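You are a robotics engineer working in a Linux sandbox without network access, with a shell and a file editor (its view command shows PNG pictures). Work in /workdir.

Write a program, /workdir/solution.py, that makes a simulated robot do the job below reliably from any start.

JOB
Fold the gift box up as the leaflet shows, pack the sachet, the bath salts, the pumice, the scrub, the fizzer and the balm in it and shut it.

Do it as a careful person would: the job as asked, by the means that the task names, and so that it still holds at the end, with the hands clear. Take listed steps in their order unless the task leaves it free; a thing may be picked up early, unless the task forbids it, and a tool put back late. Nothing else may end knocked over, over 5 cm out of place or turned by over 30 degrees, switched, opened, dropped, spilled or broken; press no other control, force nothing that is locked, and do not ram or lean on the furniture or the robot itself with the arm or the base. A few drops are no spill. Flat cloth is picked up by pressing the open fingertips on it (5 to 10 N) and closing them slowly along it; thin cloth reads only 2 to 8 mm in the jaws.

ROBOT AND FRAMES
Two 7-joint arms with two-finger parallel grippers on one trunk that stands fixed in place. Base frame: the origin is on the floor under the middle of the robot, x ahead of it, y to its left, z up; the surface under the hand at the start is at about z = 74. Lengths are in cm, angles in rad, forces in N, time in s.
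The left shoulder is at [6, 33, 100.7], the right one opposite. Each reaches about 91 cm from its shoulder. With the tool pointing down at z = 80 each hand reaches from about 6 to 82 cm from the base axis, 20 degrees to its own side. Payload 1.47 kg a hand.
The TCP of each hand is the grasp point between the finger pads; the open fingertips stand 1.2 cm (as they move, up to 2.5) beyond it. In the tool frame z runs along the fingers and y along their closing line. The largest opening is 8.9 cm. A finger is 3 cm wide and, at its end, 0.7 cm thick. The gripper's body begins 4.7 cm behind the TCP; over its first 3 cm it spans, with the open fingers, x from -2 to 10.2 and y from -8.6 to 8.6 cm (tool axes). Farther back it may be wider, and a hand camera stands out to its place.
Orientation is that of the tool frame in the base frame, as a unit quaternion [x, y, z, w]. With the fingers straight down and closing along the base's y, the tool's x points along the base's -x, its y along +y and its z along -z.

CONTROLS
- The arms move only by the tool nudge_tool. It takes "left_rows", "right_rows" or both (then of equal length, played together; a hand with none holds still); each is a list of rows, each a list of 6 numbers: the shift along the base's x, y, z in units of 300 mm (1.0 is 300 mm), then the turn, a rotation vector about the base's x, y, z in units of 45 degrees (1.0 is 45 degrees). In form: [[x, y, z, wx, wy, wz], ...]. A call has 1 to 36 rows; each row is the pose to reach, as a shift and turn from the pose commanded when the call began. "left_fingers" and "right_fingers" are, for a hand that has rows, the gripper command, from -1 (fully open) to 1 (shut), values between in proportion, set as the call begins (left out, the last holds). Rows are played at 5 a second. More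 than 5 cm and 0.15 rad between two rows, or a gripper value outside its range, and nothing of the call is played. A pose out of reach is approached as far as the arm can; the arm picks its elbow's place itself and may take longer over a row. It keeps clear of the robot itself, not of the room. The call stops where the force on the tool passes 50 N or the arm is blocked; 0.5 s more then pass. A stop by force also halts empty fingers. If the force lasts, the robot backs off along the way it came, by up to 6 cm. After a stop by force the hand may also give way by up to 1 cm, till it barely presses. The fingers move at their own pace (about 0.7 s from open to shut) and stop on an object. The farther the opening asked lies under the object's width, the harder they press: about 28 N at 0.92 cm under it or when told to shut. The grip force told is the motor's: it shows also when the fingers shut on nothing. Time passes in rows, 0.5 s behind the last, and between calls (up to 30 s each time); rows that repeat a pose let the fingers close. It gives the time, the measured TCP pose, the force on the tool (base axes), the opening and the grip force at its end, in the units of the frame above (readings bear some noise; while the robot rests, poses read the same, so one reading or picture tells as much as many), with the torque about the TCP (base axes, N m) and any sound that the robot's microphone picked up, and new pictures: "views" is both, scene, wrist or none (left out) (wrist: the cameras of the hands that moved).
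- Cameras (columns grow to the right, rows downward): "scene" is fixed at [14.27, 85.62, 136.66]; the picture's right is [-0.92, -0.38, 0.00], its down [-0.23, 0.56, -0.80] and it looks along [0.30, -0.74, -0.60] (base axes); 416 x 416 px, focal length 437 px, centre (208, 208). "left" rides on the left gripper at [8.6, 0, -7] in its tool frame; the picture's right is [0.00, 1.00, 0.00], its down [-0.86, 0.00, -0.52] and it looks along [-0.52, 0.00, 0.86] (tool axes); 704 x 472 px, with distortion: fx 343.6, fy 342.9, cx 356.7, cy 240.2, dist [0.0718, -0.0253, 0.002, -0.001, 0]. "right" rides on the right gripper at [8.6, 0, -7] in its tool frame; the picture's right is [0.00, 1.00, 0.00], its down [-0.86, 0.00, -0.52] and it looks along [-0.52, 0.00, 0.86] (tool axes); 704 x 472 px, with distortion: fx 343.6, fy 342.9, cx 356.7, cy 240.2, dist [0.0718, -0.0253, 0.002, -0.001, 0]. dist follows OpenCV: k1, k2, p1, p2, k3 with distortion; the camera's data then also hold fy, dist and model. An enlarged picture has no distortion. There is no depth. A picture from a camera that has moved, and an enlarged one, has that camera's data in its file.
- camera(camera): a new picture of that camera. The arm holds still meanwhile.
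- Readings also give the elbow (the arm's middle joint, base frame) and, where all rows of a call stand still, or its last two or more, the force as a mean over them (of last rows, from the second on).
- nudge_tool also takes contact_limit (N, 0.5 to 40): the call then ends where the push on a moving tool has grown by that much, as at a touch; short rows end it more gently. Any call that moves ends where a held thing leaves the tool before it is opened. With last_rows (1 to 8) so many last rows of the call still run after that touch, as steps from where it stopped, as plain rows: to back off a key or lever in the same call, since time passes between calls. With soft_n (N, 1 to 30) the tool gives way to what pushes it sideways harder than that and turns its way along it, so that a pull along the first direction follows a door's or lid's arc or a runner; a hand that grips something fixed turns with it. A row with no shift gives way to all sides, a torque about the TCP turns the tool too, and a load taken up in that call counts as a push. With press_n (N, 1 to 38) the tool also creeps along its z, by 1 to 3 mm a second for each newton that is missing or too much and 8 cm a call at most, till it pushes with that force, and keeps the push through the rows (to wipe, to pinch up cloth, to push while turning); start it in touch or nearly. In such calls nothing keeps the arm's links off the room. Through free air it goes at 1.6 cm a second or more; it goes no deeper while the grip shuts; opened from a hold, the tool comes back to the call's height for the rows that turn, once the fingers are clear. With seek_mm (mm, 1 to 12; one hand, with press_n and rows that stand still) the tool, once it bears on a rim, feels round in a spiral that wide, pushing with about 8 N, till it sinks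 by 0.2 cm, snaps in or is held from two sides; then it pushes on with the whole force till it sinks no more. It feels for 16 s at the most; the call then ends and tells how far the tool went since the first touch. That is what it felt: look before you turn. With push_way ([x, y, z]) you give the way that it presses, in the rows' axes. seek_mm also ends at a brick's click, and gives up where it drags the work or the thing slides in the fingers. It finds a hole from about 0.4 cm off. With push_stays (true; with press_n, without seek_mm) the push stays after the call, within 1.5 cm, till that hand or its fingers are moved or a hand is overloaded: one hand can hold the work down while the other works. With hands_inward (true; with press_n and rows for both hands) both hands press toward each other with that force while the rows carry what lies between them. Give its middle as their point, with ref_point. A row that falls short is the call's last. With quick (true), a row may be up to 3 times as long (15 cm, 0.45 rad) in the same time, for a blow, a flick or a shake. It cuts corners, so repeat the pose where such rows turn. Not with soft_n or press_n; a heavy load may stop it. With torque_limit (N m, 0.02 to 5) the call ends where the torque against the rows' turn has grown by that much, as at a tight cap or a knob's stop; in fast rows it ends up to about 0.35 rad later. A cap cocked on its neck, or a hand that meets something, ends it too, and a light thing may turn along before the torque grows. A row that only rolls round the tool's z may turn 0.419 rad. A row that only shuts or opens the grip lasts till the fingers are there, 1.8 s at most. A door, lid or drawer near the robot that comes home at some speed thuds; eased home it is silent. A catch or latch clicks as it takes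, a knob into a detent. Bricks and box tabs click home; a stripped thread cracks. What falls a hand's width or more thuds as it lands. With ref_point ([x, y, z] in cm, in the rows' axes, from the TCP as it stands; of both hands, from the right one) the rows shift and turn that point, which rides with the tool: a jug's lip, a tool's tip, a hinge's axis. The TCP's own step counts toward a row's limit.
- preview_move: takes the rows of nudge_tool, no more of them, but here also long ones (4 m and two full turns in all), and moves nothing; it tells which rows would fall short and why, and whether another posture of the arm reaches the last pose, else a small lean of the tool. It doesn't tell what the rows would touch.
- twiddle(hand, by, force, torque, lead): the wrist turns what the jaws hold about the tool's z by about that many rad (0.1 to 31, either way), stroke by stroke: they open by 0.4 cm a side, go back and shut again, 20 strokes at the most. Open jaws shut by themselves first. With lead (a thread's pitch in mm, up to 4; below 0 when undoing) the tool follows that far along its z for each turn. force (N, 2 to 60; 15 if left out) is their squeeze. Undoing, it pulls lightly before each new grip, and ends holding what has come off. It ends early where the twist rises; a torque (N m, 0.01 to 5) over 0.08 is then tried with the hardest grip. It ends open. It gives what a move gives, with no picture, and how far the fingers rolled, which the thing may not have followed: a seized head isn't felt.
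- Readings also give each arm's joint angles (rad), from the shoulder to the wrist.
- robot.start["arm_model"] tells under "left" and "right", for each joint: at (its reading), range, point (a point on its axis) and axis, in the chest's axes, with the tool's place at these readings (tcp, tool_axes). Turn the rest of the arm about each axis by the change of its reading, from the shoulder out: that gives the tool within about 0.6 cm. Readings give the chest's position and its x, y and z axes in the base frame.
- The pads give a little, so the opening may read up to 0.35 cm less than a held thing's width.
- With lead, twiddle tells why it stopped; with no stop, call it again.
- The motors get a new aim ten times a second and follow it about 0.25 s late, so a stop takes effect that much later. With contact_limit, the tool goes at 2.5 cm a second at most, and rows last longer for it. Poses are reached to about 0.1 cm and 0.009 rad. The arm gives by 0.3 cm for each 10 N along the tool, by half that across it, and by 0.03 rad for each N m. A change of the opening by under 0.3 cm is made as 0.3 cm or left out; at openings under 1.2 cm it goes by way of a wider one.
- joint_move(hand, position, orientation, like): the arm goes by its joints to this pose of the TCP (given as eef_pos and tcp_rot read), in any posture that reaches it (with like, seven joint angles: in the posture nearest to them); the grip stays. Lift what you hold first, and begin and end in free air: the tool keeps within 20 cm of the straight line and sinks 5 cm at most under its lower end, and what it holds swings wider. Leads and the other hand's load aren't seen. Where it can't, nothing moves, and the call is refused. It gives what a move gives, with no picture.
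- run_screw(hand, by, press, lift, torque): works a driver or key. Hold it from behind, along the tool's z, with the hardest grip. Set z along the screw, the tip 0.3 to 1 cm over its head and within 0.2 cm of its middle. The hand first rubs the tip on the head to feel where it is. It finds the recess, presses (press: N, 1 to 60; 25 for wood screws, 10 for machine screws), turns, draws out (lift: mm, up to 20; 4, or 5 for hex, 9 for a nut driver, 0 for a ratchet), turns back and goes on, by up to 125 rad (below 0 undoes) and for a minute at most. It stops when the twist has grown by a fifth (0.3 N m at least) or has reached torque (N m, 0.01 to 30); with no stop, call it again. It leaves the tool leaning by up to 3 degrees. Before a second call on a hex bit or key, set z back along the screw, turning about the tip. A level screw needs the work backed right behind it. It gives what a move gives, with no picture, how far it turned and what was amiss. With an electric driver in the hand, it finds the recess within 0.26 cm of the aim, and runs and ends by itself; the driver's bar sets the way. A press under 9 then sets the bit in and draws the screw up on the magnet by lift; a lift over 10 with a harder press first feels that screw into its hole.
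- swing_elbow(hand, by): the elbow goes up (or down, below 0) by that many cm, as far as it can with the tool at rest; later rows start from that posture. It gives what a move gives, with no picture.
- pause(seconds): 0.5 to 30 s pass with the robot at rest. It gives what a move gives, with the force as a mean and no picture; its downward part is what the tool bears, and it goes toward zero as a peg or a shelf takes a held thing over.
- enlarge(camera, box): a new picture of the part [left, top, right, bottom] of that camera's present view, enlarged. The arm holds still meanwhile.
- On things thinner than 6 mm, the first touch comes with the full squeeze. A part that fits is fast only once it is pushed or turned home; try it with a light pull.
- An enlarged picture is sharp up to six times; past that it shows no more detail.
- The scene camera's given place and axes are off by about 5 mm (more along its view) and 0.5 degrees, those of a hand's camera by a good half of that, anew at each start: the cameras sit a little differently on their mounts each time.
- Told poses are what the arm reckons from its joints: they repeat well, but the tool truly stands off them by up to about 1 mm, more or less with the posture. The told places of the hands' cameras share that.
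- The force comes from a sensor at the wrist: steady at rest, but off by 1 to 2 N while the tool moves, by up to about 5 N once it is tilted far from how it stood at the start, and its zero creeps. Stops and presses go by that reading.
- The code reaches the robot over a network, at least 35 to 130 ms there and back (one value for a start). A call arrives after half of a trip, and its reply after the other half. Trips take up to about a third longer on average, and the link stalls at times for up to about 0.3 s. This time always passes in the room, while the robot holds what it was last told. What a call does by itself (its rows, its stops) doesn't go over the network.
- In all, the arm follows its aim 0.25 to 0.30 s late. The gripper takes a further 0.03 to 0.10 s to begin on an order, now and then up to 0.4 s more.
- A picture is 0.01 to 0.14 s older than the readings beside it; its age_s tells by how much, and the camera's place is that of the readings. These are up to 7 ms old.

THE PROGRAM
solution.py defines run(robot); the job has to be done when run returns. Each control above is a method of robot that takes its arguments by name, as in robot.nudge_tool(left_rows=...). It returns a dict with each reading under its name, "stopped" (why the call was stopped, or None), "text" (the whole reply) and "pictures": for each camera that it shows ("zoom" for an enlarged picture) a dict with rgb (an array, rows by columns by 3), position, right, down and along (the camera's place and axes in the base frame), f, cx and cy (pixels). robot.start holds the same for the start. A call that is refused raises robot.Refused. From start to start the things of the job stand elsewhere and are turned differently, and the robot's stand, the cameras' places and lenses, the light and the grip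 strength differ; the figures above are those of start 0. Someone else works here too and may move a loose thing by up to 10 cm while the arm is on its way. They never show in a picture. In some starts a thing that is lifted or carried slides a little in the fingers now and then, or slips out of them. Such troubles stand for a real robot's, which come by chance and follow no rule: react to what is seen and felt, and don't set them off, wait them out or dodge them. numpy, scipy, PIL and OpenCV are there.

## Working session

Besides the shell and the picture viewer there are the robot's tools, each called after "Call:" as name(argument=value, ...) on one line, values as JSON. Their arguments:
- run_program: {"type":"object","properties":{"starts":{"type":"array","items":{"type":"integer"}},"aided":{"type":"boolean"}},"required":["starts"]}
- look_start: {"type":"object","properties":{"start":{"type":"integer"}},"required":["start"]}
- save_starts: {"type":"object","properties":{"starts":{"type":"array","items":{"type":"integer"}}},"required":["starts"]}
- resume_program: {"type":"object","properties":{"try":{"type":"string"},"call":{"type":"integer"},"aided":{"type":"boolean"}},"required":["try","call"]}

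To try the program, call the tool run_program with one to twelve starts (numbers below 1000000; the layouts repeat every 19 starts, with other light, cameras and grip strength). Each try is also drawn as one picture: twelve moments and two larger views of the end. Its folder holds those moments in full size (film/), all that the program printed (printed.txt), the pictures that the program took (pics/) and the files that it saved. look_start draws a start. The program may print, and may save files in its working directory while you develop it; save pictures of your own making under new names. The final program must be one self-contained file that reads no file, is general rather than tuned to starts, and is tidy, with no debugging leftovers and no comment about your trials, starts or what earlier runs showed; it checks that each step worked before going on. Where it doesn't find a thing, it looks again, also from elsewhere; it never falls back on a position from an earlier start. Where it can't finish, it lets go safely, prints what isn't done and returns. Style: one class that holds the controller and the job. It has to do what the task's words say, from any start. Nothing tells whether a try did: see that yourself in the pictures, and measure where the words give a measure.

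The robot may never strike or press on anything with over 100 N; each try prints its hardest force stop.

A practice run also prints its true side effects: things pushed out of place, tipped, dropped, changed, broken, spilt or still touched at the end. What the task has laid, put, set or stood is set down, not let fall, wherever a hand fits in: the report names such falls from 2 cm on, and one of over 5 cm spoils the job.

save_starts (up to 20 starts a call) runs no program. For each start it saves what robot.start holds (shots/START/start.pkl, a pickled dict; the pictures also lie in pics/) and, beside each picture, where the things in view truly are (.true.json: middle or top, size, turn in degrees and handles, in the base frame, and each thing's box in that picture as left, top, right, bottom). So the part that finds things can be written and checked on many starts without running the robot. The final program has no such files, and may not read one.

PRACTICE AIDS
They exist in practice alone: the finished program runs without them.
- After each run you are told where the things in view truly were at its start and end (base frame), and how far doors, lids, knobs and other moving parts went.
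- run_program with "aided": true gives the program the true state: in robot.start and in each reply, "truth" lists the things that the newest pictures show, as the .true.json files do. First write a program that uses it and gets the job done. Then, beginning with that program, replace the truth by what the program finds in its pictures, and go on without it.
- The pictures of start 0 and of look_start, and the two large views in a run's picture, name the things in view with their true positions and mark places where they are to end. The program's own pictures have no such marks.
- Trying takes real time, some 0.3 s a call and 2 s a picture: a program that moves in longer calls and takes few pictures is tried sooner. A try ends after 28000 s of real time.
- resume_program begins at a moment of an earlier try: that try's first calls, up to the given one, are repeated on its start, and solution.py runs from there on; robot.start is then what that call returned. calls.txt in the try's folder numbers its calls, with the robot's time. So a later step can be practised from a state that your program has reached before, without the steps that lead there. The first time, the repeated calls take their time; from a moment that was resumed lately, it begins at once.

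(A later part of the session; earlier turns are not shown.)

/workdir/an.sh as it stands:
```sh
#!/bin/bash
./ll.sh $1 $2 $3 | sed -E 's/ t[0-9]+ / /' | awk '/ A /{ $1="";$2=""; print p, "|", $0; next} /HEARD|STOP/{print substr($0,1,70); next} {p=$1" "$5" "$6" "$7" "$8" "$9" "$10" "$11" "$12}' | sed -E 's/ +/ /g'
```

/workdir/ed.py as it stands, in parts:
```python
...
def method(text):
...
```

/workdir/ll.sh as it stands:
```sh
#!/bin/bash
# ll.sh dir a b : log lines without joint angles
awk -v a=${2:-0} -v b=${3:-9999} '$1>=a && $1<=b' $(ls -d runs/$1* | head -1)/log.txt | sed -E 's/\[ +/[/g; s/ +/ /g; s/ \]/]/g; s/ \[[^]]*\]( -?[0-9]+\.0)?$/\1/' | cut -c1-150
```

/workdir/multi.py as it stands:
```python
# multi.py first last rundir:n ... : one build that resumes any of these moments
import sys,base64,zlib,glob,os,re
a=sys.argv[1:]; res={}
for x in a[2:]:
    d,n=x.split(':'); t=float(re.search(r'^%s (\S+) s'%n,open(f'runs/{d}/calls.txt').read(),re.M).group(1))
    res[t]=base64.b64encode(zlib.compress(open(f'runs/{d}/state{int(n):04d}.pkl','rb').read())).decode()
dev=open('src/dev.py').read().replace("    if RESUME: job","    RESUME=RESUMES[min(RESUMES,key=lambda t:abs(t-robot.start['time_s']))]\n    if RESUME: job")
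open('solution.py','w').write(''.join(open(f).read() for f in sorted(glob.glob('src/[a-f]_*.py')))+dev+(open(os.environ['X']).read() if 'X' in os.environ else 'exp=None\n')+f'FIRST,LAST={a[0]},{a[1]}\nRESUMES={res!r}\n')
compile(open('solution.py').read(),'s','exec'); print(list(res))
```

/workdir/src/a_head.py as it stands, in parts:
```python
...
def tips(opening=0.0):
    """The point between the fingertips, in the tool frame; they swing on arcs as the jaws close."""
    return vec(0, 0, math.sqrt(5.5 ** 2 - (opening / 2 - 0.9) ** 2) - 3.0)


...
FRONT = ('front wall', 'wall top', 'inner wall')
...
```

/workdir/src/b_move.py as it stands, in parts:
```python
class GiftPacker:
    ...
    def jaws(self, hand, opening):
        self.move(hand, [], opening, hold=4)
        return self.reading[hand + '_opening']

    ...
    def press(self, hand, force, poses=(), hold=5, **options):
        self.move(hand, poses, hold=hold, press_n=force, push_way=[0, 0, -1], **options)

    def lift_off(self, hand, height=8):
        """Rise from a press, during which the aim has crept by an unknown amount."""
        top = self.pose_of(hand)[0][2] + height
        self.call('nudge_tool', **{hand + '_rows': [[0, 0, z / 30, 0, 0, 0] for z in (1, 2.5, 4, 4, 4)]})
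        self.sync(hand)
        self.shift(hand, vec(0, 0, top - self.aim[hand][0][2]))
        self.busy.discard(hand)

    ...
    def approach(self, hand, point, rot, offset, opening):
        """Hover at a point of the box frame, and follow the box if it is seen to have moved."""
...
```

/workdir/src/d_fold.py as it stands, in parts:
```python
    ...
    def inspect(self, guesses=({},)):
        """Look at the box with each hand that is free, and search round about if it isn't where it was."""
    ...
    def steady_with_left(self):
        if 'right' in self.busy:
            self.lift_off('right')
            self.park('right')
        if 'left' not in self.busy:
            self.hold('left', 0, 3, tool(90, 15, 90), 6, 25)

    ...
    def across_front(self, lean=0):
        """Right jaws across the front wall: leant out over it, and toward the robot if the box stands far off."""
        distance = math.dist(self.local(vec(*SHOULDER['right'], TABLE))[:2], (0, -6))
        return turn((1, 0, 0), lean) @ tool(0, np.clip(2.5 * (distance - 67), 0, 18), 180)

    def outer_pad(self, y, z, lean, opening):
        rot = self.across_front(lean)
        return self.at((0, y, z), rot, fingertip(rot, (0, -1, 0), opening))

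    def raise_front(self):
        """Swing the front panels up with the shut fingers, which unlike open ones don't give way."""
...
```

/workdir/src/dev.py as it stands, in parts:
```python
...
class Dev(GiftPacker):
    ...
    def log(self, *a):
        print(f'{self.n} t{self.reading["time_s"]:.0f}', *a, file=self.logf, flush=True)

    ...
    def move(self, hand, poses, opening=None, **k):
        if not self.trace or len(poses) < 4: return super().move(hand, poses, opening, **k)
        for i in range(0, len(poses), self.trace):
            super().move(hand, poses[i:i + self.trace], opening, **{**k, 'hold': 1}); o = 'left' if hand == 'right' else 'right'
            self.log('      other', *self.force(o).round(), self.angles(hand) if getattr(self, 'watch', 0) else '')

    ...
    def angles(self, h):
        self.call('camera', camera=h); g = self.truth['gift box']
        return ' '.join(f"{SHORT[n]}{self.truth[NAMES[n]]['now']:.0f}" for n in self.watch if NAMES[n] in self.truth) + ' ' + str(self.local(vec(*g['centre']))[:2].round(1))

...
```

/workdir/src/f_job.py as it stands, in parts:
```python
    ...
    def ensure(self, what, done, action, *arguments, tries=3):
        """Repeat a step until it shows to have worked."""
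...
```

Call:
resume_program(try="067_start191", call=273, aided=true)

```text
start 191: the program ran to its end; ended at 519 s after 73 calls; force stops 0; side effects: gift box is still touched; gift box front is still touched; gift box inner is still touched; picture: runs/072_start191/film.png
truly, at the start (base frame, cm): gift box middle [67.9, 23.4, 74.1], turned 38.0 degrees; sachet middle [58.6, -13.4, 75.6], turned 65.0 degrees; gift box inside top [67.8, 23.6, 74.3], turned 38.0 degrees; bath salts middle [78.1, -14.5, 75.7], turned 56.0 degrees; pumice middle [66.2, -17.9, 75.5], turned 61.0 degrees; scrub middle [74.0, -22.0, 75.6], turned 53.0 degrees; fizzer middle [62.8, -5.8, 75.6], turned 61.0 degrees; balm middle [70.5, -10.2, 75.4], turned 71.0 degrees; gift box left back ear middle [51.9, 24.2, 74.1], turned to 0.0 degrees (shut 90.0, open 0.0); gift box left side middle [58.4, 16.0, 74.1], turned to 0.0 degrees (shut 90.0, open 0.0); gift box left lid wing middle [46.2, 33.0, 74.1], turned to 0.0 degrees (shut 90.0, open 0.0); gift box left front ear middle [65.1, 7.5, 74.1], turned to -0.0 degrees (shut 90.0, open 0.0); gift box back wall middle [61.3, 31.7, 74.1], turned to -0.0 degrees (shut 90.0, open 0.0); gift box lid middle [55.1, 39.6, 74.1], turned to -0.0 degrees (shut 90.0, open 0.0); gift box front wall middle [74.4, 15.1, 74.1], turned to -0.0 degrees (shut 90.0, open 0.0); gift box lid flap middle [49.2, 47.2, 74.1], turned to 0.0 degrees (shut 90.0, open 0.0)
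truly, at the end (base frame, cm): gift box middle [59.8, 25.1, 74.1], turned -1.0 degrees; sachet middle [58.6, -13.4, 75.6], turned 65.0 degrees; gift box inside top [59.8, 25.3, 74.3], turned -1.0 degrees; bath salts middle [78.1, -14.5, 75.7], turned 56.0 degrees; pumice middle [66.2, -17.9, 75.5], turned 61.0 degrees; scrub middle [74.0, -22.0, 75.6], turned 53.0 degrees; fizzer middle [62.8, -5.8, 75.6], turned 61.0 degrees; balm middle [70.5, -10.2, 75.4], turned 71.0 degrees; gift box wall top middle [59.7, 19.7, 78.4], turned to 45.5 degrees (shut 90.0, open 0.0); gift box front wall middle [59.6, 18.2, 76.2], turned to 120.7 degrees (shut 90.0, open 0.0); gift box inner wall middle [59.7, 22.4, 78.6], turned to 10.0 degrees (shut 90.0, open 0.0); gift box back wall middle [60.0, 35.7, 74.2], turned to 0.0 degrees (shut 90.0, open 0.0); gift box left front ear middle [49.2, 20.2, 76.7], turned to 156.8 degrees (shut 90.0, open 0.0); gift box left back ear middle [50.6, 33.0, 77.7], turned to 92.9 degrees (shut 90.0, open 0.0); gift box right back ear middle [69.3, 32.8, 77.7], turned to 89.1 degrees (shut 90.0, open 0.0); gift box right front ear middle [70.1, 19.7, 76.7], turned to 156.8 degrees (shut 90.0, open 0.0)
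truly, parts that move: gift box left back ear turns from 90 (shut) to 0 (open) degrees: 0 at the start, 0 to 92.9 on the way, 92.9 at the end; gift box left side turns from 90 (shut) to 0 (open) degrees: 0 at the start, 0 to 87.3 on the way, 46.5 at the end; gift box left lid wing turns from 90 (shut) to 0 (open) degrees: 0 at the start, 0 to 0 on the way, 0 at the end; gift box left front ear turns from 90 (shut) to 0 (open) degrees: -0 at the start, -0 to 158 on the way, 156.8 at the end; gift box back wall turns from 90 (shut) to 0 (open) degrees: -0 at the start, -0 to -0 on the way, 0 at the end; gift box lid turns from 90 (shut) to 0 (open) degrees: -0 at the start, -0 to -0 on the way, -0 at the end; gift box front wall turns from 90 (shut) to 0 (open) degrees: -0 at the start, -0 to 120.7 on the way, 120.7 at the end; gift box lid flap turns from 90 (shut) to 0 (open) degrees: 0 at the start, 0 to 0 on the way, 0 at the end
done 346 518.9
```

```bash
cd /workdir && ./an.sh 072 | tail -30
```

```text
299 [0.12 -7.58 5.73] [-0.9 -4.4 7.6] 2.73 g1 | 45 fwr93 wt38 iw13 nw82 fw80 nfe118 ffe110
301 [0.14 -7.32 5.63] [-2.1 -4.4 9.5] 2.75 g3 | 38 fwr94 wt44 iw13 nw80 fw80 nfe122 ffe119
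303 [0.14 -7.16 5.37] [-2.3 -4.5 11.4] 2.75 g3 | 34 fwr95 wt57 iw13 nw79 fw80 nfe124 ffe127
305 [0.15 -7.06 5.27] [-4.1 -5.4 16.7] 2.84 g9 | 30 fwr95 wt61 iw13 nw79 fw79 nfe125 ffe128
307 [0.24 -6.76 5.27] [-4.8 -5. 24.9] 3.08 g15 | 20 fwr95 wt63 iw12 nw79 fw79 nfe125 ffe127
309 STOP stopped in row 3 (right hand): the held thing left the tool; 
310 [0.47 -7.23 3.39] [-0.8 -7.7 13.5] 3.08 g7 | 10 fwr95 wt50 iw9 nw76 fw78 nfe113 ffe122
312 STOP stopped in row 3 (right hand): the held thing left the tool; 
313 STOP stopped in row 4 (right hand): the held thing left the tool; 
314 STOP stopped in row 5 (right hand): the held thing left the tool; 
315 STOP stopped in row 5 (right hand): the held thing left the tool; 
316 STOP stopped in row 5 (right hand): the held thing left the tool; 
317 STOP stopped in row 5 (right hand): the held thing left the tool; 
318 STOP stopped in row 5 (right hand): the held thing left the tool; 
319 [0.56 -7.17 3.16] [2.5 -6.8 20.] 3.19 g9 | 0 fwr96 wt58 iw12 nw77 fw77 nfe124 ffe129
321 [0.53 -7.17 3.14] [4.4 -2.8 19.2] 3.19 g18 | 0 fwr96 wt60 iw11 nw77 fw77 nfe125 ffe126
323 [0.55 -7.16 3.1] [0.5 -9.1 18.2] 3.19 g18 | 8 fwr96 wt57 iw8 nw77 fw77 nfe125 ffe126
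325 [0.55 -6.78 2.9] [5.4 -4.3 17.7] 3.19 g18 | -1 fwr104 wt59 iw7 nw70 fw70 nfe149 ffe149
327 [0.49 -6.91 2.79] [2.1 -5.2 13.6] 3.19 g18 | 8 fwr104 wt52 iw8 nw69 fw69 nfe146 ffe146
329 STOP stopped in row 4 (right hand): the held thing left the tool; 
330 [0.46 -6.76 2.67] [3.8 -4.2 14.7] 3.19 g18 | -1 fwr109 wt54 iw8 nw64 fw64 nfe152 ffe151
332 [0.27 -6.85 2.47] [2.7 -3.1 9.4] 3.19 g18 | 8 fwr109 wt48 iw9 nw62 fw62 nfe149 ffe148
334 STOP stopped in row 3 (right hand): the held thing left the tool; 
335 [0.29 -6.75 2.34] [0.7 -5.5 12.4] 3.19 g19 | -1 fwr115 wt50 iw10 nw57 fw57 nfe155 ffe155
337 [0.16 -6.85 2.08] [1.8 -3.2 5.4] 3.19 g18 | 8 fwr113 wt44 iw10 nw55 fw55 nfe150 ffe150
339 STOP stopped in row 3 (right hand): the held thing left the tool; 
340 [0.11 -6.69 1.97] [-1.3 -4.6 7.4] 3.19 g18 | -1 fwr120 wt46 iw10 nw49 fw49 nfe158 ffe158
342 [0.14 -6.84 1.94] [1.4 -2.8 3.9] 3.19 g18 | 8 fwr115 wt43 iw9 nw49 fw49 nfe147 ffe146
344 STOP stopped in row 4 (right hand): the held thing left the tool; 
345 [0.06 -6.7 1.85] [-0.9 -3.5 6.4] 3.19 g18 | -1 fwr121 wt46 iw10 nw46 fw46 nfe157 ffe157
```

```bash
cd /workdir && cat > x.py <<'E'
def exp(s):
    s.watch=FRONT+('near wall','far wall','near front ear','far front ear'); s.clicks=0; s.steady_with_left()
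    s.raise_front()
    def go(y,z,lean,o,cmd=None,**k):
        s.move('right',[s.outer_pad(y,z,lean,o)],o if cmd is None else cmd,step=0.7,**k); s.log('   A',lean,s.angles('right'))
    s.move('right', [s.outer_pad(-16, 4, 45, 5)], 5, hold=3)
    for p in ((-13, 3.4, 50,5), (-11, 3.8, 60,5), (-8.7, 4.2, 60,5), (-8.7,3.9,50,4.7),(-8.7,3.7,40,4.4),(-8.7,3.5,30,4.0),(-8.65,3.4,20,3.6),(-8.45,3.1,12,3.6),(-8.45,2.4,5,3.6),(-8.45,1.5,0,3.6),(-8.4,1.5,0,3.0)): go(*p)
    go(-8.4,1.5,0,2.0,0,hold=4)
    for _ in range(5):
        for lean in (8, -1):
            s.move('right', [s.outer_pad(-8.35, 1.5, lean, s.reading['right_opening'])], hold=2); s.log('   A',lean,s.angles('right'))
        if s.clicks>=2: break
E
X=x.py python3 multi.py 9 9 067_start190:267 067_start191:273 067_start193:274
```

```text
[431.3, 435.2, 457.0]
```

Call:
resume_program(try="067_start191", call=273, aided=true)

```text
start 191: the program ran to its end; ended at 500 s after 61 calls; force stops 0; side effects: gift box is still touched; gift box front is still touched; gift box inner is still touched; picture: runs/073_start191/film.png
truly, at the start (base frame, cm): gift box middle [67.9, 23.4, 74.1], turned 38.0 degrees; sachet middle [58.6, -13.4, 75.6], turned 65.0 degrees; gift box inside top [67.8, 23.6, 74.3], turned 38.0 degrees; bath salts middle [78.1, -14.5, 75.7], turned 56.0 degrees; pumice middle [66.2, -17.9, 75.5], turned 61.0 degrees; scrub middle [74.0, -22.0, 75.6], turned 53.0 degrees; fizzer middle [62.8, -5.8, 75.6], turned 61.0 degrees; balm middle [70.5, -10.2, 75.4], turned 71.0 degrees; gift box left back ear middle [51.9, 24.2, 74.1], turned to 0.0 degrees (shut 90.0, open 0.0); gift box left side middle [58.4, 16.0, 74.1], turned to 0.0 degrees (shut 90.0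, open 0.0); gift box left lid wing middle [46.2, 33.0, 74.1], turned to 0.0 degrees (shut 90.0, open 0.0); gift box left front ear middle [65.1, 7.5, 74.1], turned to -0.0 degrees (shut 90.0, open 0.0); gift box back wall middle [61.3, 31.7, 74.1], turned to -0.0 degrees (shut 90.0, open 0.0); gift box lid middle [55.1, 39.6, 74.1], turned to -0.0 degrees (shut 90.0, open 0.0); gift box front wall middle [74.4, 15.1, 74.1], turned to -0.0 degrees (shut 90.0, open 0.0); gift box lid flap middle [49.2, 47.2, 74.1], turned to 0.0 degrees (shut 90.0, open 0.0)
truly, at the end (base frame, cm): gift box middle [59.7, 25.1, 74.1], turned -1.0 degrees; sachet middle [58.6, -13.4, 75.6], turned 65.0 degrees; gift box inside top [59.7, 25.2, 74.3], turned -1.0 degrees; bath salts middle [78.1, -14.5, 75.7], turned 56.0 degrees; pumice middle [66.2, -17.9, 75.5], turned 61.0 degrees; scrub middle [74.0, -22.0, 75.6], turned 53.0 degrees; fizzer middle [62.8, -5.8, 75.6], turned 61.0 degrees; balm middle [70.5, -10.2, 75.4], turned 71.0 degrees; gift box inner wall middle [59.6, 17.6, 76.7], turned to 99.3 degrees (shut 90.0, open 0.0); gift box front wall middle [59.5, 16.9, 76.6], turned to 90.5 degrees (shut 90.0, open 0.0); gift box wall top middle [59.5, 17.3, 79.0], turned to 81.2 degrees (shut 90.0, open 0.0); gift box left front ear middle [52.8, 17.4, 76.6], turned to 90.0 degrees (shut 90.0, open 0.0); gift box back wall middle [60.0, 35.6, 74.1], turned to 0.0 degrees (shut 90.0, open 0.0); gift box right front ear middle [66.3, 17.1, 76.6], turned to 90.0 degrees (shut 90.0, open 0.0); gift box left back ear middle [52.9, 32.9, 76.6], turned to 92.9 degrees (shut 90.0, open 0.0); gift box right back ear middle [66.9, 32.8, 76.6], turned to 89.1 degrees (shut 90.0, open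 0.0)
truly, parts that move: gift box left back ear turns from 90 (shut) to 0 (open) degrees: 0 at the start, 0 to 92.9 on the way, 92.9 at the end; gift box left side turns from 90 (shut) to 0 (open) degrees: 0 at the start, 0 to 90.5 on the way, 88.9 at the end; gift box left lid wing turns from 90 (shut) to 0 (open) degrees: 0 at the start, 0 to 0 on the way, 0 at the end; gift box left front ear turns from 90 (shut) to 0 (open) degrees: -0 at the start, -0 to 98.3 on the way, 90 at the end; gift box back wall turns from 90 (shut) to 0 (open) degrees: -0 at the start, -0 to -0 on the way, 0 at the end; gift box lid turns from 90 (shut) to 0 (open) degrees: -0 at the start, -0 to -0 on the way, -0 at the end; gift box front wall turns from 90 (shut) to 0 (open) degrees: -0 at the start, -0 to 90.9 on the way, 90.5 at the end; gift box lid flap turns from 90 (shut) to 0 (open) degrees: 0 at the start, 0 to 0 on the way, 0 at the end
done 334 499.7
```

```bash
cd /workdir && ./an.sh 073 | grep -v "held thing" | tail -30
```

```text
293 [0.04 -11.34 5.21] [1. -1.6 0.4] 4.95 g0 | 50 fwr76 wt18 iw6 nw86 fw80 nfe88 ffe86
295 [0.06 -9.58 5.86] [0. -1.3 -0.4] 4.95 g0 | 60 fwr84 wt19 iw7 nw86 fw80 nfe89 ffe88
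297 [0.13 -7.43 6.31] [1. -2.7 0.] 4.99 g0 | 60 fwr91 wt26 iw10 nw86 fw80 nfe91 ffe93
299 [0.11 -7.09 5.96] [0. -2.6 3.2] 4.73 g1 | 50 fwr91 wt36 iw15 nw86 fw80 nfe93 ffe95
301 [0.09 -6.86 5.6] [-0.8 -2.3 5.5] 4.29 g2 | 40 fwr91 wt47 iw18 nw86 fw81 nfe97 ffe97
304 [0.09 -6.71 4.87] [-0.1 -0.8 6.5] 4.0 g3 | 30 fwr91 wt68 iw16 nw85 fw85 nfe98 ffe98
306 [0.08 -6.78 4.63] [-2.1 -3.2 9.4] 3.52 g2 | 20 fwr91 wt74 iw24 nw87 fw87 nfe97 ffe97
308 [0.13 -6.66 4.11] [-3.1 -5.3 10.5] 3.61 g4 | 12 fwr91 wt82 iw32 nw89 fw89 nfe96 ffe96
311 [0.15 -6.62 3.15] [0.4 -4.5 9.5] 3.61 g3 | 5 fwr91 wt98 iw33 nw90 fw90 nfe92 ffe92
313 [0.14 -6.58 1.74] [1. -2.4 5.9] 3.48 g3 | 0 fwr91 wt98 iw46 nw90 fw90 nfe92 ffe92
315 [0.07 -6.87 1.58] [0.7 -2.9 3.5] 2.97 g4 | 0 fwr90 wt97 iw55 nw90 fw90 nfe90 ffe90
317 [0.05 -7.36 1.56] [0.1 -2.6 4.1] 2.09 g24 | 0 fwr89 wt85 iw79 nw89 fw89 nfe90 ffe90
319 [0.06 -7.63 1.66] [-2.1 -7. 4.] 1.61 g24 | 8 fwr89 wt75 iw96 nw89 fw89 nfe90 ffe90
321 [0.08 -7.57 1.6] [-0.1 -4.2 4.] 1.52 g22 | -1 fwr90 wt71 iw101 nw89 fw89 nfe90 ffe90
323 [0.09 -7.73 1.63] [2.1 -0.6 2.7] 1.28 g28 | 8 fwr90 wt70 iw106 nw88 fw88 nfe90 ffe90
325 [0.09 -7.82 1.57] [-1. -5.4 4.6] 0.92 g21 | -1 fwr90 wt70 iw110 nw88 fw88 nfe90 ffe90
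327 [0.04 -7.78 1.55] [6.9 5.7 0.8] 1.28 g28 | 8 fwr90 wt70 iw109 nw88 fw88 nfe90 ffe90
329 [0.04 -7.91 1.48] [-1. -5.7 3.3] 0.97 g24 | -1 fwr90 wt78 iw103 nw89 fw89 nfe90 ffe90
331 [0.03 -7.77 1.5] [5.5 4.4 1.4] 1.28 g28 | 8 fwr90 wt76 iw103 nw89 fw89 nfe90 ffe90
333 HEARD click, click
333 [0.03 -7.91 1.43] [-1.1 -6. 3.5] 0.97 g28 | -1 fwr90 wt81 iw99 nw89 fw89 nfe90 ffe90
```

Call:
resume_program(try="067_start190", call=267, aided=true)

```text
start 190: the program ran to its end; ended at 501 s after 64 calls; force stops 0; side effects: gift box is still touched; gift box front is still touched; gift box inner is still touched; picture: runs/074_start190/film.png
truly, at the start (base frame, cm): gift box middle [38.0, 16.4, 74.1], turned 2.0 degrees; sachet middle [53.0, -29.7, 75.6], turned -125.0 degrees; gift box inside top [38.0, 16.6, 74.3], turned 2.0 degrees; bath salts middle [33.9, -25.4, 75.7], turned -134.0 degrees; pumice middle [46.2, -24.1, 75.5], turned -129.0 degrees; scrub middle [39.3, -18.7, 75.6], turned -137.0 degrees; fizzer middle [47.5, -36.5, 75.6], turned -129.0 degrees; balm middle [40.7, -31.0, 75.4], turned -119.0 degrees; gift box right front ear middle [50.4, 6.1, 74.1], turned to -0.0 degrees (shut 90.0, open 0.0); gift box wall top middle [38.5, 3.1, 74.1], turned to -0.0 degrees (shut 90.0, open 0.0); gift box front wall middle [38.4, 5.8, 74.1], turned to -0.0 degrees (shut 90.0, open 0.0); gift box inner wall middle [38.6, 0.4, 74.1], turned to 0.0 degrees (shut 90.0, open 0.0); gift box leaflet middle [65.7, 12.9, 87.3], turned -95.0 degrees; gift box right side middle [50.1, 16.8, 74.1], turned to 0.0 degrees (shut 90.0, open 0.0); gift box left front ear middle [26.4, 5.2, 74.1], turned to -0.0 degrees (shut 90.0, open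 0.0); pink toiletry tray middle [43.5, -27.5, 74.6], turned -129.0 degrees
truly, at the end (base frame, cm): gift box middle [40.2, 15.6, 74.1], turned -13.0 degrees; gift box inside top [40.2, 15.8, 74.3], turned -13.0 degrees; bath salts middle [33.9, -25.4, 75.7], turned -134.0 degrees; pumice middle [46.2, -24.1, 75.5], turned -129.0 degrees; scrub middle [39.3, -18.7, 75.6], turned -137.0 degrees; balm middle [40.7, -31.0, 75.4], turned -119.0 degrees; gift box inner wall middle [38.6, 8.2, 76.9], turned to 120.7 degrees (shut 90.0, open 0.0); gift box front wall middle [38.4, 7.6, 76.6], turned to 90.6 degrees (shut 90.0, open 0.0); gift box wall top middle [38.5, 8.0, 79.1], turned to 58.7 degrees (shut 90.0, open 0.0); gift box left front ear middle [31.9, 9.4, 76.6], turned to 90.0 degrees (shut 90.0, open 0.0); gift box right front ear middle [45.1, 6.5, 76.7], turned to 90.0 degrees (shut 90.0, open 0.0); gift box back wall middle [42.5, 25.9, 74.1], turned to 0.0 degrees (shut 90.0, open 0.0); gift box left back ear middle [35.1, 24.8, 76.6], turned to 89.6 degrees (shut 90.0, open 0.0); gift box right back ear middle [48.8, 21.9, 76.6], turned to 86.1 degrees (shut 90.0, open 0.0); gift box left side middle [30.7, 17.7, 76.6], turned to 88.7 degrees (shut 90.0, open 0.0); gift box right side middle [49.7, 13.5, 76.6], turned to 87.9 degrees (shut 90.0, open 0.0)
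truly, parts that move: gift box right front ear turns from 90 (shut) to 0 (open) degrees: -0 at the start, -0 to 92.2 on the way, 90 at the end; gift box wall top turns from 90 (shut) to 0 (open) degrees: -0 at the start, -0 to 58.7 on the way, 58.7 at the end; gift box front wall turns from 90 (shut) to 0 (open) degrees: -0 at the start, -0 to 90.6 on the way, 90.6 at the end; gift box inner wall turns from 90 (shut) to 0 (open) degrees: 0 at the start, 0 to 126.5 on the way, 120.7 at the end; gift box right side turns from 90 (shut) to 0 (open) degrees: 0 at the start, 0 to 87.9 on the way, 87.9 at the end; gift box left front ear turns from 90 (shut) to 0 (open) degrees: -0 at the start, -0 to 90.1 on the way, 90 at the end; gift box back wall turns from 90 (shut) to 0 (open) degrees: 0 at the start, 0 to 0 on the way, 0 at the end; gift box left back ear turns from 90 (shut) to 0 (open) degrees: 89.6 at the start, 89.6 to 89.6 on the way, 89.6 at the end
done 331 501.2
```

```bash
cd /workdir && ./an.sh 074 | grep -v "held thing" | tail -30
```

```text
287 [0.06 -11.27 5.27] [-0. -0.9 0.] 5.01 g1 | 50 fwr74 wt9 iw21 nw88 fw84 nfe88 ffe87
289 [0. -9.55 5.92] [-0.6 -1.3 -0.3] 5.01 g0 | 60 fwr81 wt9 iw21 nw88 fw84 nfe89 ffe88
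291 [0.03 -7.24 6.35] [-1. -1.1 -0.4] 5.01 g0 | 60 fwr90 wt12 iw25 nw88 fw84 nfe90 ffe91
293 [0.07 -7.05 5.79] [0.1 -1.7 2.3] 4.71 g1 | 50 fwr91 wt18 iw35 nw88 fw84 nfe90 ffe91
295 [0.13 -6.87 5.36] [-1.4 -1.9 3.5] 4.47 g1 | 40 fwr91 wt24 iw43 nw88 fw84 nfe90 ffe92
297 [0.12 -6.79 4.85] [-0.5 -1. 4.2] 4.05 g1 | 30 fwr91 wt27 iw58 nw88 fw84 nfe90 ffe92
300 [0.16 -6.91 4.13] [1. -0.4 4.] 3.63 g1 | 20 fwr91 wt28 iw80 nw88 fw84 nfe90 ffe92
302 [0.06 -6.79 3.48] [-1. -3.1 4.4] 3.48 g4 | 12 fwr90 wt26 iw96 nw88 fw84 nfe90 ffe92
304 [0.1 -6.65 2.64] [-0.6 -0.7 4.9] 3.69 g2 | 5 fwr90 wt25 iw106 nw88 fw84 nfe90 ffe91
306 [0.11 -6.69 1.46] [0.3 -1.8 3.6] 3.72 g4 | 0 fwr90 wt24 iw112 nw88 fw84 nfe90 ffe90
308 [0.08 -6.86 1.29] [2.6 1.9 -0.3] 3.45 g13 | 0 fwr90 wt20 iw120 nw88 fw84 nfe90 ffe90
310 [-0.03 -7.59 1.13] [2.4 4.5 -0.4] 2.31 g24 | 0 fwr90 wt33 iw126 nw88 fw84 nfe90 ffe90
312 [0.1 -7.99 1.2] [0.2 -10. -0.5] 1.23 g23 | 8 fwr90 wt52 iw123 nw88 fw84 nfe90 ffe90
314 [0.13 -8.15 1.16] [-0.2 -6.2 -0.4] 0.93 g27 | -1 fwr91 wt58 iw122 nw88 fw84 nfe90 ffe90
316 [0.08 -8.03 1.22] [4.5 4.3 -0.6] 1.29 g28 | 8 fwr90 wt55 iw120 nw88 fw84 nfe90 ffe90
318 [0.08 -8.19 1.22] [-0.5 -6.8 -0.2] 0.93 g24 | -1 fwr91 wt58 iw121 nw88 fw84 nfe90 ffe90
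320 [0.1 -8.03 1.31] [3.7 2.7 -0.6] 1.23 g28 | 8 fwr90 wt55 iw120 nw88 fw84 nfe90 ffe90
322 [0.09 -8.16 1.27] [-0.7 -7. 0.3] 0.93 g28 | -1 fwr91 wt58 iw121 nw88 fw84 nfe90 ffe90
324 [0.1 -8. 1.35] [4. 2.8 -0.6] 1.23 g28 | 8 fwr90 wt55 iw120 nw88 fw84 nfe90 ffe90
326 [0.08 -8.17 1.31] [-0.3 -7.5 0.7] 0.93 g27 | -1 fwr91 wt58 iw121 nw88 fw84 nfe90 ffe90
328 [0.09 -8. 1.38] [3.3 2.3 -0.2] 1.29 g28 | 8 fwr90 wt55 iw120 nw88 fw84 nfe90 ffe90
330 [0.09 -8.16 1.34] [-0.3 -8.3 2.9] 0.93 g22 | -1 fwr91 wt59 iw121 nw88 fw84 nfe90 ffe90
```

```bash
cd /workdir && cat > x.py <<'E'
def exp(s):
    s.watch=FRONT+('near wall','far wall','near front ear','far front ear'); s.clicks=0; s.steady_with_left()
    s.raise_front()
    def go(y,z,lean,o,cmd=None,**k):
        s.move('right',[s.outer_pad(y,z,lean,o)],o if cmd is None else cmd,step=0.7,**k); s.log('   A',lean,s.angles('right'))
    s.move('right', [s.outer_pad(-16, 4, 45, 5)], 5, hold=3)
    for p in ((-13, 3.4, 50,5), (-11, 3.8, 60,5), (-8.7, 4.2, 60,5), (-8.65,3.9,50,4.4),(-8.6,3.85,42,3.6),(-8.6,3.95,32,2.8),(-8.5,3.9,22,2.3),(-8.45,3.6,18,2.3),(-8.45,3.2,15,2.3),(-8.45,2.4,8,2.3),(-8.45,1.5,0,2.3)): go(*p)
    go(-8.4,1.5,0,2.0,0,hold=4)
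    for _ in range(5):
        for lean in (8, -1):
            s.move('right', [s.outer_pad(-8.35, 1.5, lean, s.reading['right_opening'])], hold=2); s.log('   A',lean,s.angles('right'))
        if s.clicks>=2: break
E
X=x.py python3 multi.py 9 9 067_start190:267 067_start191:273 067_start193:274
```

```text
[431.3, 435.2, 457.0]
```

Call:
resume_program(try="067_start190", call=267, aided=true)

```text
start 190: the program ran to its end; ended at 503 s after 66 calls; force stops 0; side effects: gift box is still touched; gift box front is still touched; gift box inner is still touched; picture: runs/075_start190/film.png
truly, at the start (base frame, cm): gift box middle [38.0, 16.4, 74.1], turned 2.0 degrees; sachet middle [53.0, -29.7, 75.6], turned -125.0 degrees; gift box inside top [38.0, 16.6, 74.3], turned 2.0 degrees; bath salts middle [33.9, -25.4, 75.7], turned -134.0 degrees; pumice middle [46.2, -24.1, 75.5], turned -129.0 degrees; scrub middle [39.3, -18.7, 75.6], turned -137.0 degrees; fizzer middle [47.5, -36.5, 75.6], turned -129.0 degrees; balm middle [40.7, -31.0, 75.4], turned -119.0 degrees; gift box right front ear middle [50.4, 6.1, 74.1], turned to -0.0 degrees (shut 90.0, open 0.0); gift box wall top middle [38.5, 3.1, 74.1], turned to -0.0 degrees (shut 90.0, open 0.0); gift box front wall middle [38.4, 5.8, 74.1], turned to -0.0 degrees (shut 90.0, open 0.0); gift box inner wall middle [38.6, 0.4, 74.1], turned to 0.0 degrees (shut 90.0, open 0.0); gift box leaflet middle [65.7, 12.9, 87.3], turned -95.0 degrees; gift box right side middle [50.1, 16.8, 74.1], turned to 0.0 degrees (shut 90.0, open 0.0); gift box left front ear middle [26.4, 5.2, 74.1], turned to -0.0 degrees (shut 90.0, open 0.0); pink toiletry tray middle [43.5, -27.5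, 74.6], turned -129.0 degrees
truly, at the end (base frame, cm): gift box middle [40.2, 15.7, 74.1], turned -13.0 degrees; gift box inside top [40.2, 15.9, 74.3], turned -13.0 degrees; bath salts middle [33.9, -25.4, 75.7], turned -134.0 degrees; pumice middle [46.2, -24.1, 75.5], turned -129.0 degrees; scrub middle [39.3, -18.7, 75.6], turned -137.0 degrees; balm middle [40.7, -31.0, 75.4], turned -119.0 degrees; gift box wall top middle [38.5, 8.1, 79.0], turned to 80.3 degrees (shut 90.0, open 0.0); gift box inner wall middle [38.6, 8.4, 76.7], turned to 100.2 degrees (shut 90.0, open 0.0); gift box front wall middle [38.4, 7.8, 76.6], turned to 90.5 degrees (shut 90.0, open 0.0); gift box left front ear middle [31.9, 9.6, 76.6], turned to 90.0 degrees (shut 90.0, open 0.0); gift box right front ear middle [45.1, 6.6, 76.6], turned to 90.0 degrees (shut 90.0, open 0.0); gift box back wall middle [42.5, 26.0, 74.1], turned to 0.0 degrees (shut 90.0, open 0.0); gift box left back ear middle [35.1, 24.9, 76.5], turned to 89.6 degrees (shut 90.0, open 0.0); gift box right back ear middle [48.8, 22.0, 76.6], turned to 86.1 degrees (shut 90.0, open 0.0); gift box left side middle [30.8, 17.8, 76.6], turned to 89.9 degrees (shut 90.0, open 0.0); gift box right side middle [49.7, 13.6, 76.6], turned to 88.9 degrees (shut 90.0, open 0.0)
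truly, parts that move: gift box right front ear turns from 90 (shut) to 0 (open) degrees: -0 at the start, -0 to 94.2 on the way, 90 at the end; gift box wall top turns from 90 (shut) to 0 (open) degrees: -0 at the start, -0 to 95.2 on the way, 80.3 at the end; gift box front wall turns from 90 (shut) to 0 (open) degrees: -0 at the start, -0 to 90.6 on the way, 90.5 at the end; gift box inner wall turns from 90 (shut) to 0 (open) degrees: 0 at the start, 0 to 110.4 on the way, 100.2 at the end; gift box right side turns from 90 (shut) to 0 (open) degrees: 0 at the start, 0 to 88.9 on the way, 88.9 at the end; gift box left front ear turns from 90 (shut) to 0 (open) degrees: -0 at the start, -0 to 93.4 on the way, 90 at the end; gift box back wall turns from 90 (shut) to 0 (open) degrees: 0 at the start, 0 to 0 on the way, 0 at the end; gift box left back ear turns from 90 (shut) to 0 (open) degrees: 89.6 at the start, 89.6 to 89.6 on the way, 89.6 at the end
done 333 502.4
```

```bash
cd /workdir && ./an.sh 075 | grep -v "held thing" | tail -30
```

```text
287 [0.09 -11.31 5.25] [-0.3 -1.1 0.3] 5.01 g0 | 50 fwr74 wt10 iw20 nw88 fw84 nfe88 ffe87
289 [0.08 -9.64 5.9] [-0.9 -1. 0.1] 5.01 g0 | 60 fwr81 wt10 iw20 nw88 fw84 nfe89 ffe88
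291 [0.09 -7.3 6.28] [-1.1 -1.8 -0.2] 5.01 g0 | 60 fwr90 wt13 iw24 nw88 fw84 nfe90 ffe91
293 [0.13 -7.1 5.71] [-0.9 -1.4 2.9] 4.44 g2 | 50 fwr91 wt20 iw34 nw88 fw84 nfe90 ffe92
295 [0.16 -7.15 5.41] [-0.1 -0.8 5.3] 3.72 g2 | 42 fwr91 wt26 iw41 nw88 fw84 nfe90 ffe92
298 [0.19 -7.27 5.02] [0.3 -0. 7.8] 2.97 g4 | 32 fwr91 wt38 iw46 nw88 fw84 nfe92 ffe93
301 [0.22 -7.36 4.67] [2.1 0.2 5.5] 2.49 g6 | 22 fwr90 wt48 iw56 nw88 fw84 nfe90 ffe93
303 [0.23 -7.35 4.43] [0.4 -2.8 9.] 2.4 g3 | 18 fwr90 wt54 iw59 nw88 fw84 nfe90 ffe94
305 [0.23 -7.35 4.04] [-0.1 -3. 9.7] 2.37 g3 | 15 fwr91 wt64 iw60 nw88 fw84 nfe93 ffe94
307 [0.19 -7.34 2.91] [1.2 -1.2 6.6] 2.37 g4 | 8 fwr91 wt83 iw62 nw88 fw84 nfe93 ffe93
310 [0.14 -7.37 1.75] [1.6 -2.7 3.4] 2.4 g3 | 0 fwr90 wt95 iw61 nw88 fw84 nfe90 ffe90
312 [0.15 -7.54 1.75] [0.9 -4.8 4.] 2.07 g25 | 0 fwr89 wt91 iw70 nw88 fw84 nfe90 ffe90
314 [0.14 -7.67 1.84] [-1. -7.9 5.2] 1.77 g28 | 8 fwr89 wt83 iw83 nw88 fw84 nfe90 ffe90
316 [0.15 -7.65 1.79] [-1.7 -6.6 6.2] 1.77 g28 | -1 fwr90 wt78 iw88 nw88 fw84 nfe90 ffe90
318 [0.14 -7.92 1.87] [-0.3 -7.3 5.6] 1.23 g28 | 8 fwr90 wt70 iw105 nw88 fw84 nfe90 ffe90
320 [0.17 -8.05 1.77] [-1.1 -8.1 7.] 0.93 g25 | -1 fwr90 wt70 iw110 nw88 fw84 nfe90 ffe90
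322 [0.16 -7.93 1.79] [3.4 2.5 2.3] 1.23 g27 | 8 fwr90 wt69 iw107 nw88 fw84 nfe90 ffe90
324 [0.17 -8.06 1.71] [-1.4 -7.7 4.8] 0.93 g28 | -1 fwr90 wt72 iw109 nw88 fw84 nfe90 ffe90
326 [0.17 -7.92 1.69] [4.3 3.5 0.4] 1.23 g28 | 8 fwr90 wt70 iw108 nw88 fw84 nfe90 ffe90
328 [0.18 -8.07 1.64] [-0.3 -7.6 3.4] 0.96 g24 | -1 fwr90 wt78 iw102 nw88 fw84 nfe90 ffe90
330 [0.16 -7.92 1.64] [4.5 3.4 -0.1] 1.29 g28 | 8 fwr90 wt76 iw103 nw88 fw84 nfe90 ffe90
332 HEARD click, click
332 [0.17 -8.07 1.58] [0.7 -7.3 2.4] 0.96 g28 | -1 fwr90 wt80 iw100 nw88 fw84 nfe90 ffe90
```

```bash
cd /workdir && python3 - <<'E'
from ed import *
method('''
    def roll_front(self):
        """Keep the front wall upright with one pad while the other finger rolls the inner wall over the ears.

        That finger slides up close to the creases before it goes down, so that it bends the narrow wall top too.
        """
        if self.box['front wall'] < 40:
            self.raise_front()
        else:
            self.approach('right', (0, -16, 12), self.across_front(45), tips(), 5)
        self.move('right', [self.outer_pad(-16, 4, 45, 5)], 5, hold=3)
        self.move('right', [self.outer_pad(*pose, 5) for pose in ((-13, 3.4, 50), (-11, 3.8, 60), (-8.7, 4.2, 60))],
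                  step=0.7)
        for y, z, lean, opening in ((-8.65, 3.9, 50, 4.4), (-8.6, 3.85, 42, 3.6), (-8.6, 3.95, 32, 2.8),
                                    (-8.5, 3.9, 22, 2.3), (-8.45, 3.6, 18, 2.3), (-8.45, 3.2, 15, 2.3),
                                    (-8.45, 2.4, 8, 2.3), (-8.45, 1.5, 0, 2.3)):
            self.move('right', [self.outer_pad(y, z, lean, opening)], opening, step=0.5)
            if self.force('right')[2] > 22:
                raise RuntimeError('the inner wall has landed on an ear')

    def lock_front(self):
        """Fold the inner wall down, pinch it home against the front wall and press its tabs into the base.

        Its edge jams on the base short of home; rocking the pinch lifts it free again and again.
        """
        self.outcomes = [dict(zip(FRONT, angles)) for angles in (
            (90, 85, 95), (50, 55, 50), (50, 50, 15), (45, 25, 10), (15, 20, 15))]
        self.steady_with_left()
        self.roll_front()
        self.move('right', [self.outer_pad(-8.4, 1.5, 0, 2)], 0, hold=4)
        force = 15
        for _ in range(9):
            for lean in (8, -1):
                self.move('right', [self.outer_pad(-8.35, 1.5, lean, self.reading['right_opening'])], hold=2)
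            if self.clicks < 2 and self.reading['right_opening'] < 1.05:
                self.press('right', force)
                force = min(force + 11, 36)
            if self.clicks >= 2:
                del self.outcomes[1:]
                break
        if force > 15:
            self.press('right', 2, hold=8)
        self.jaws('right', 2.2)
        for hand in ('right', 'left'):
            self.lift_off(hand)
        self.inspect(self.outcomes)

    def fold_front(self):
        self.ensure('the front wall', lambda: self.clicks >= 2 and self.box['front wall'] > 80, self.lock_front)
''')
E
for s in 190 195 193 204 191; do echo "## $s"; grep -E "look|==|spot|STOP" runs/067_start$s/log.txt | sed -n '/near wall/,/front wall/p' | awk '/look/{printf "%s:%s(%s,%s,%s) ", $1,$4,$6,$7,$8; next} {printf "\n%s ", substr($0,1,50)}' | sed -E 's/ t[0-9]+ == / /'; echo; done
```

```text
## 190

72 the near wall 78:r(36.35,19.87,-0.1) 85:l(36.58,20.31,-0.0) 93:l(37.32,20.43,-0.6) 112:lr(36.85,20.22,-1.0) 
112 t163 spot [36. 20.] 
112 the far wall 118:r(36.93,20.12,-0.8) 125:l(36.96,20.32,-1.2) 133:l(36.94,20.37,-1.1) 152:lr(36.97,20.34,-1.2) 
152 the far back ear 159:r(36.98,20.20,-1.2) 166:l(36.91,20.37,-1.3) 173:l(36.66,19.57,-0.7) 
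173 the near back ear 177:l(36.74,19.69,-0.4) 184:l(38.33,20.19,-4.2) 185:l(43.88,31.67,-10.8) 189:l(43.51,31.74,-12.3) 190:l(39.51,15.79,-9.7) 194:l(39.46,15.86,-9.8) 198:l(39.58,15.84,-9.7) 205:l(39.75,15.43,-11.9) 
205 the near front ear 
206 t334 STOP stopped in row 4 (right hand): the h 216:l(39.67,15.45,-12.1) 225:r(39.98,15.87,-11.9) 234:r(39.69,15.73,-12.2) 
234 the far front ear 239:r(39.96,15.69,-12.2) 247:r(39.78,15.69,-12.2) 257:r(39.79,15.67,-12.3) 267:r(39.82,15.65,-12.3) 
267 the front wall 
## 195

72 the near wall 78:r(43.90,19.55,5.1) 85:l(44.18,19.69,5.3) 93:l(44.90,19.80,5.0) 112:lr(44.31,19.62,4.5) 
112 t167 spot [43. 19.] 
112 the far wall 119:r(44.33,19.68,4.5) 126:l(44.51,19.78,4.5) 134:l(44.48,19.85,4.6) 153:lr(44.45,19.73,4.4) 
153 the far back ear 159:r(44.43,19.77,4.4) 166:l(44.40,19.87,4.4) 173:l(44.39,19.46,5.5) 
173 the near back ear 177:l(44.47,19.50,5.9) 184:l(44.45,19.52,5.4) 
184 the near front ear 
185 t303 STOP stopped in row 4 (right hand): the h 195:l(44.44,19.52,5.5) 203:r(44.37,19.71,5.6) 211:r(44.52,19.73,5.4) 
211 the far front ear 216:r(44.42,19.85,5.3) 224:r(45.25,21.73,14.2) 228:r(45.23,21.76,14.2) 232:r(45.15,21.90,14.3) 239:r(45.23,21.80,14.2) 249:r(45.20,21.80,14.3) 259:r(45.20,21.81,14.3) 
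259 the front wall 
## 193

72 the near wall 78:r(54.50,24.20,-2.0) 85:l(54.77,24.37,-1.9) 93:l(55.27,24.40,-2.0) 112:lr(54.75,24.22,-2.5) 
112 t171 spot [48. 24.] 
112 laying the blank square 118:r(54.86,24.27,-2.6) 125:l(54.94,24.31,-2.5) 143:lr(48.26,24.10,-1.8) 
143 the far wall 149:r(48.39,24.08,-1.7) 156:l(48.48,24.21,-1.9) 164:l(48.50,24.36,-1.7) 183:lr(48.40,24.21,-1.9) 
183 the far back ear 189:r(48.46,24.25,-1.9) 196:l(48.38,24.24,-1.9) 203:l(48.16,24.07,-0.3) 
203 the near back ear 207:l(48.24,24.05,-0.2) 214:l(48.38,24.12,-0.7) 
214 the near front ear 
215 t357 STOP stopped in row 4 (right hand): the h 225:l(48.33,24.07,-0.7) 233:r(48.32,24.20,-0.7) 241:r(48.33,24.18,-0.7) 
241 the far front ear 246:r(48.28,24.17,-0.9) 254:r(48.39,24.18,-0.8) 264:r(48.40,24.18,-0.9) 274:r(48.41,24.18,-1.0) 
274 the front wall 
## 204

72 the near wall 78:r(38.87,19.96,-1.2) 85:l(39.14,19.96,-0.8) 93:l(39.88,20.21,-1.2) 109:lr(39.21,18.77,-2.1) 115:r(39.19,18.79,-2.1) 122:l(39.44,18.85,-1.9) 130:l(40.06,18.98,-2.3) 149:lr(39.66,18.95,-2.6) 
149 t216 spot [39. 20.] 
149 the far wall 155:r(39.69,18.90,-2.5) 162:l(39.83,19.04,-2.8) 170:l(39.81,19.07,-2.7) 189:lr(39.76,19.05,-2.8) 
189 the far back ear 195:r(39.78,19.05,-2.7) 202:l(39.67,19.12,-3.0) 209:l(39.66,18.94,-2.3) 
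209 the near back ear 213:l(39.77,18.91,-2.0) 220:l(41.57,17.16,-4.9) 224:l(41.58,17.16,-4.9) 
224 the near front ear 
225 t355 STOP stopped in row 4 (right hand): the h 235:l(41.24,17.37,-5.3) 243:r(41.25,17.38,-5.3) 252:r(41.34,17.47,-5.5) 
252 the far front ear 257:r(41.26,17.47,-5.7) 265:r(41.39,17.47,-5.6) 275:r(41.42,17.44,-5.7) 285:r(41.49,17.46,-5.8) 
285 the front wall 
## 191

70 the near wall 75:r(64.46,24.61,5.8) 82:l(64.77,24.98,6.1) 90:l(65.32,24.85,5.9) 108:lr(64.67,24.81,5.5) 
108 t163 spot [58. 25.] 
108 laying the blank square 114:r(64.69,24.81,5.4) 121:l(64.76,24.90,5.4) 139:lr(58.41,24.97,0.1) 
139 the far wall 145:r(58.53,24.92,0.1) 152:l(58.68,25.29,0.1) 160:l(58.66,25.37,0.2) 179:lr(58.53,25.06,-0.0) 
179 the far back ear 185:r(58.56,25.03,-0.1) 192:l(58.52,25.18,-0.2) 199:l(58.41,25.02,1.3) 
199 the near back ear 203:l(58.47,25.11,1.7) 210:l(59.22,24.75,-0.6) 
210 the near front ear 
211 t339 STOP stopped in row 4 (right hand): the h 221:l(58.98,24.80,-0.7) 229:r(59.13,24.99,-0.7) 237:r(59.20,24.88,-1.0) 
237 the far front ear 243:r(59.16,24.93,-1.0) 251:r(59.29,24.88,-1.2) 261:r(59.36,24.88,-1.2) 262:r(59.36,24.88,-1.2) 272:r(59.40,24.88,-1.3) 273:r(59.40,24.87,-1.3) 
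273 the front wall 
```

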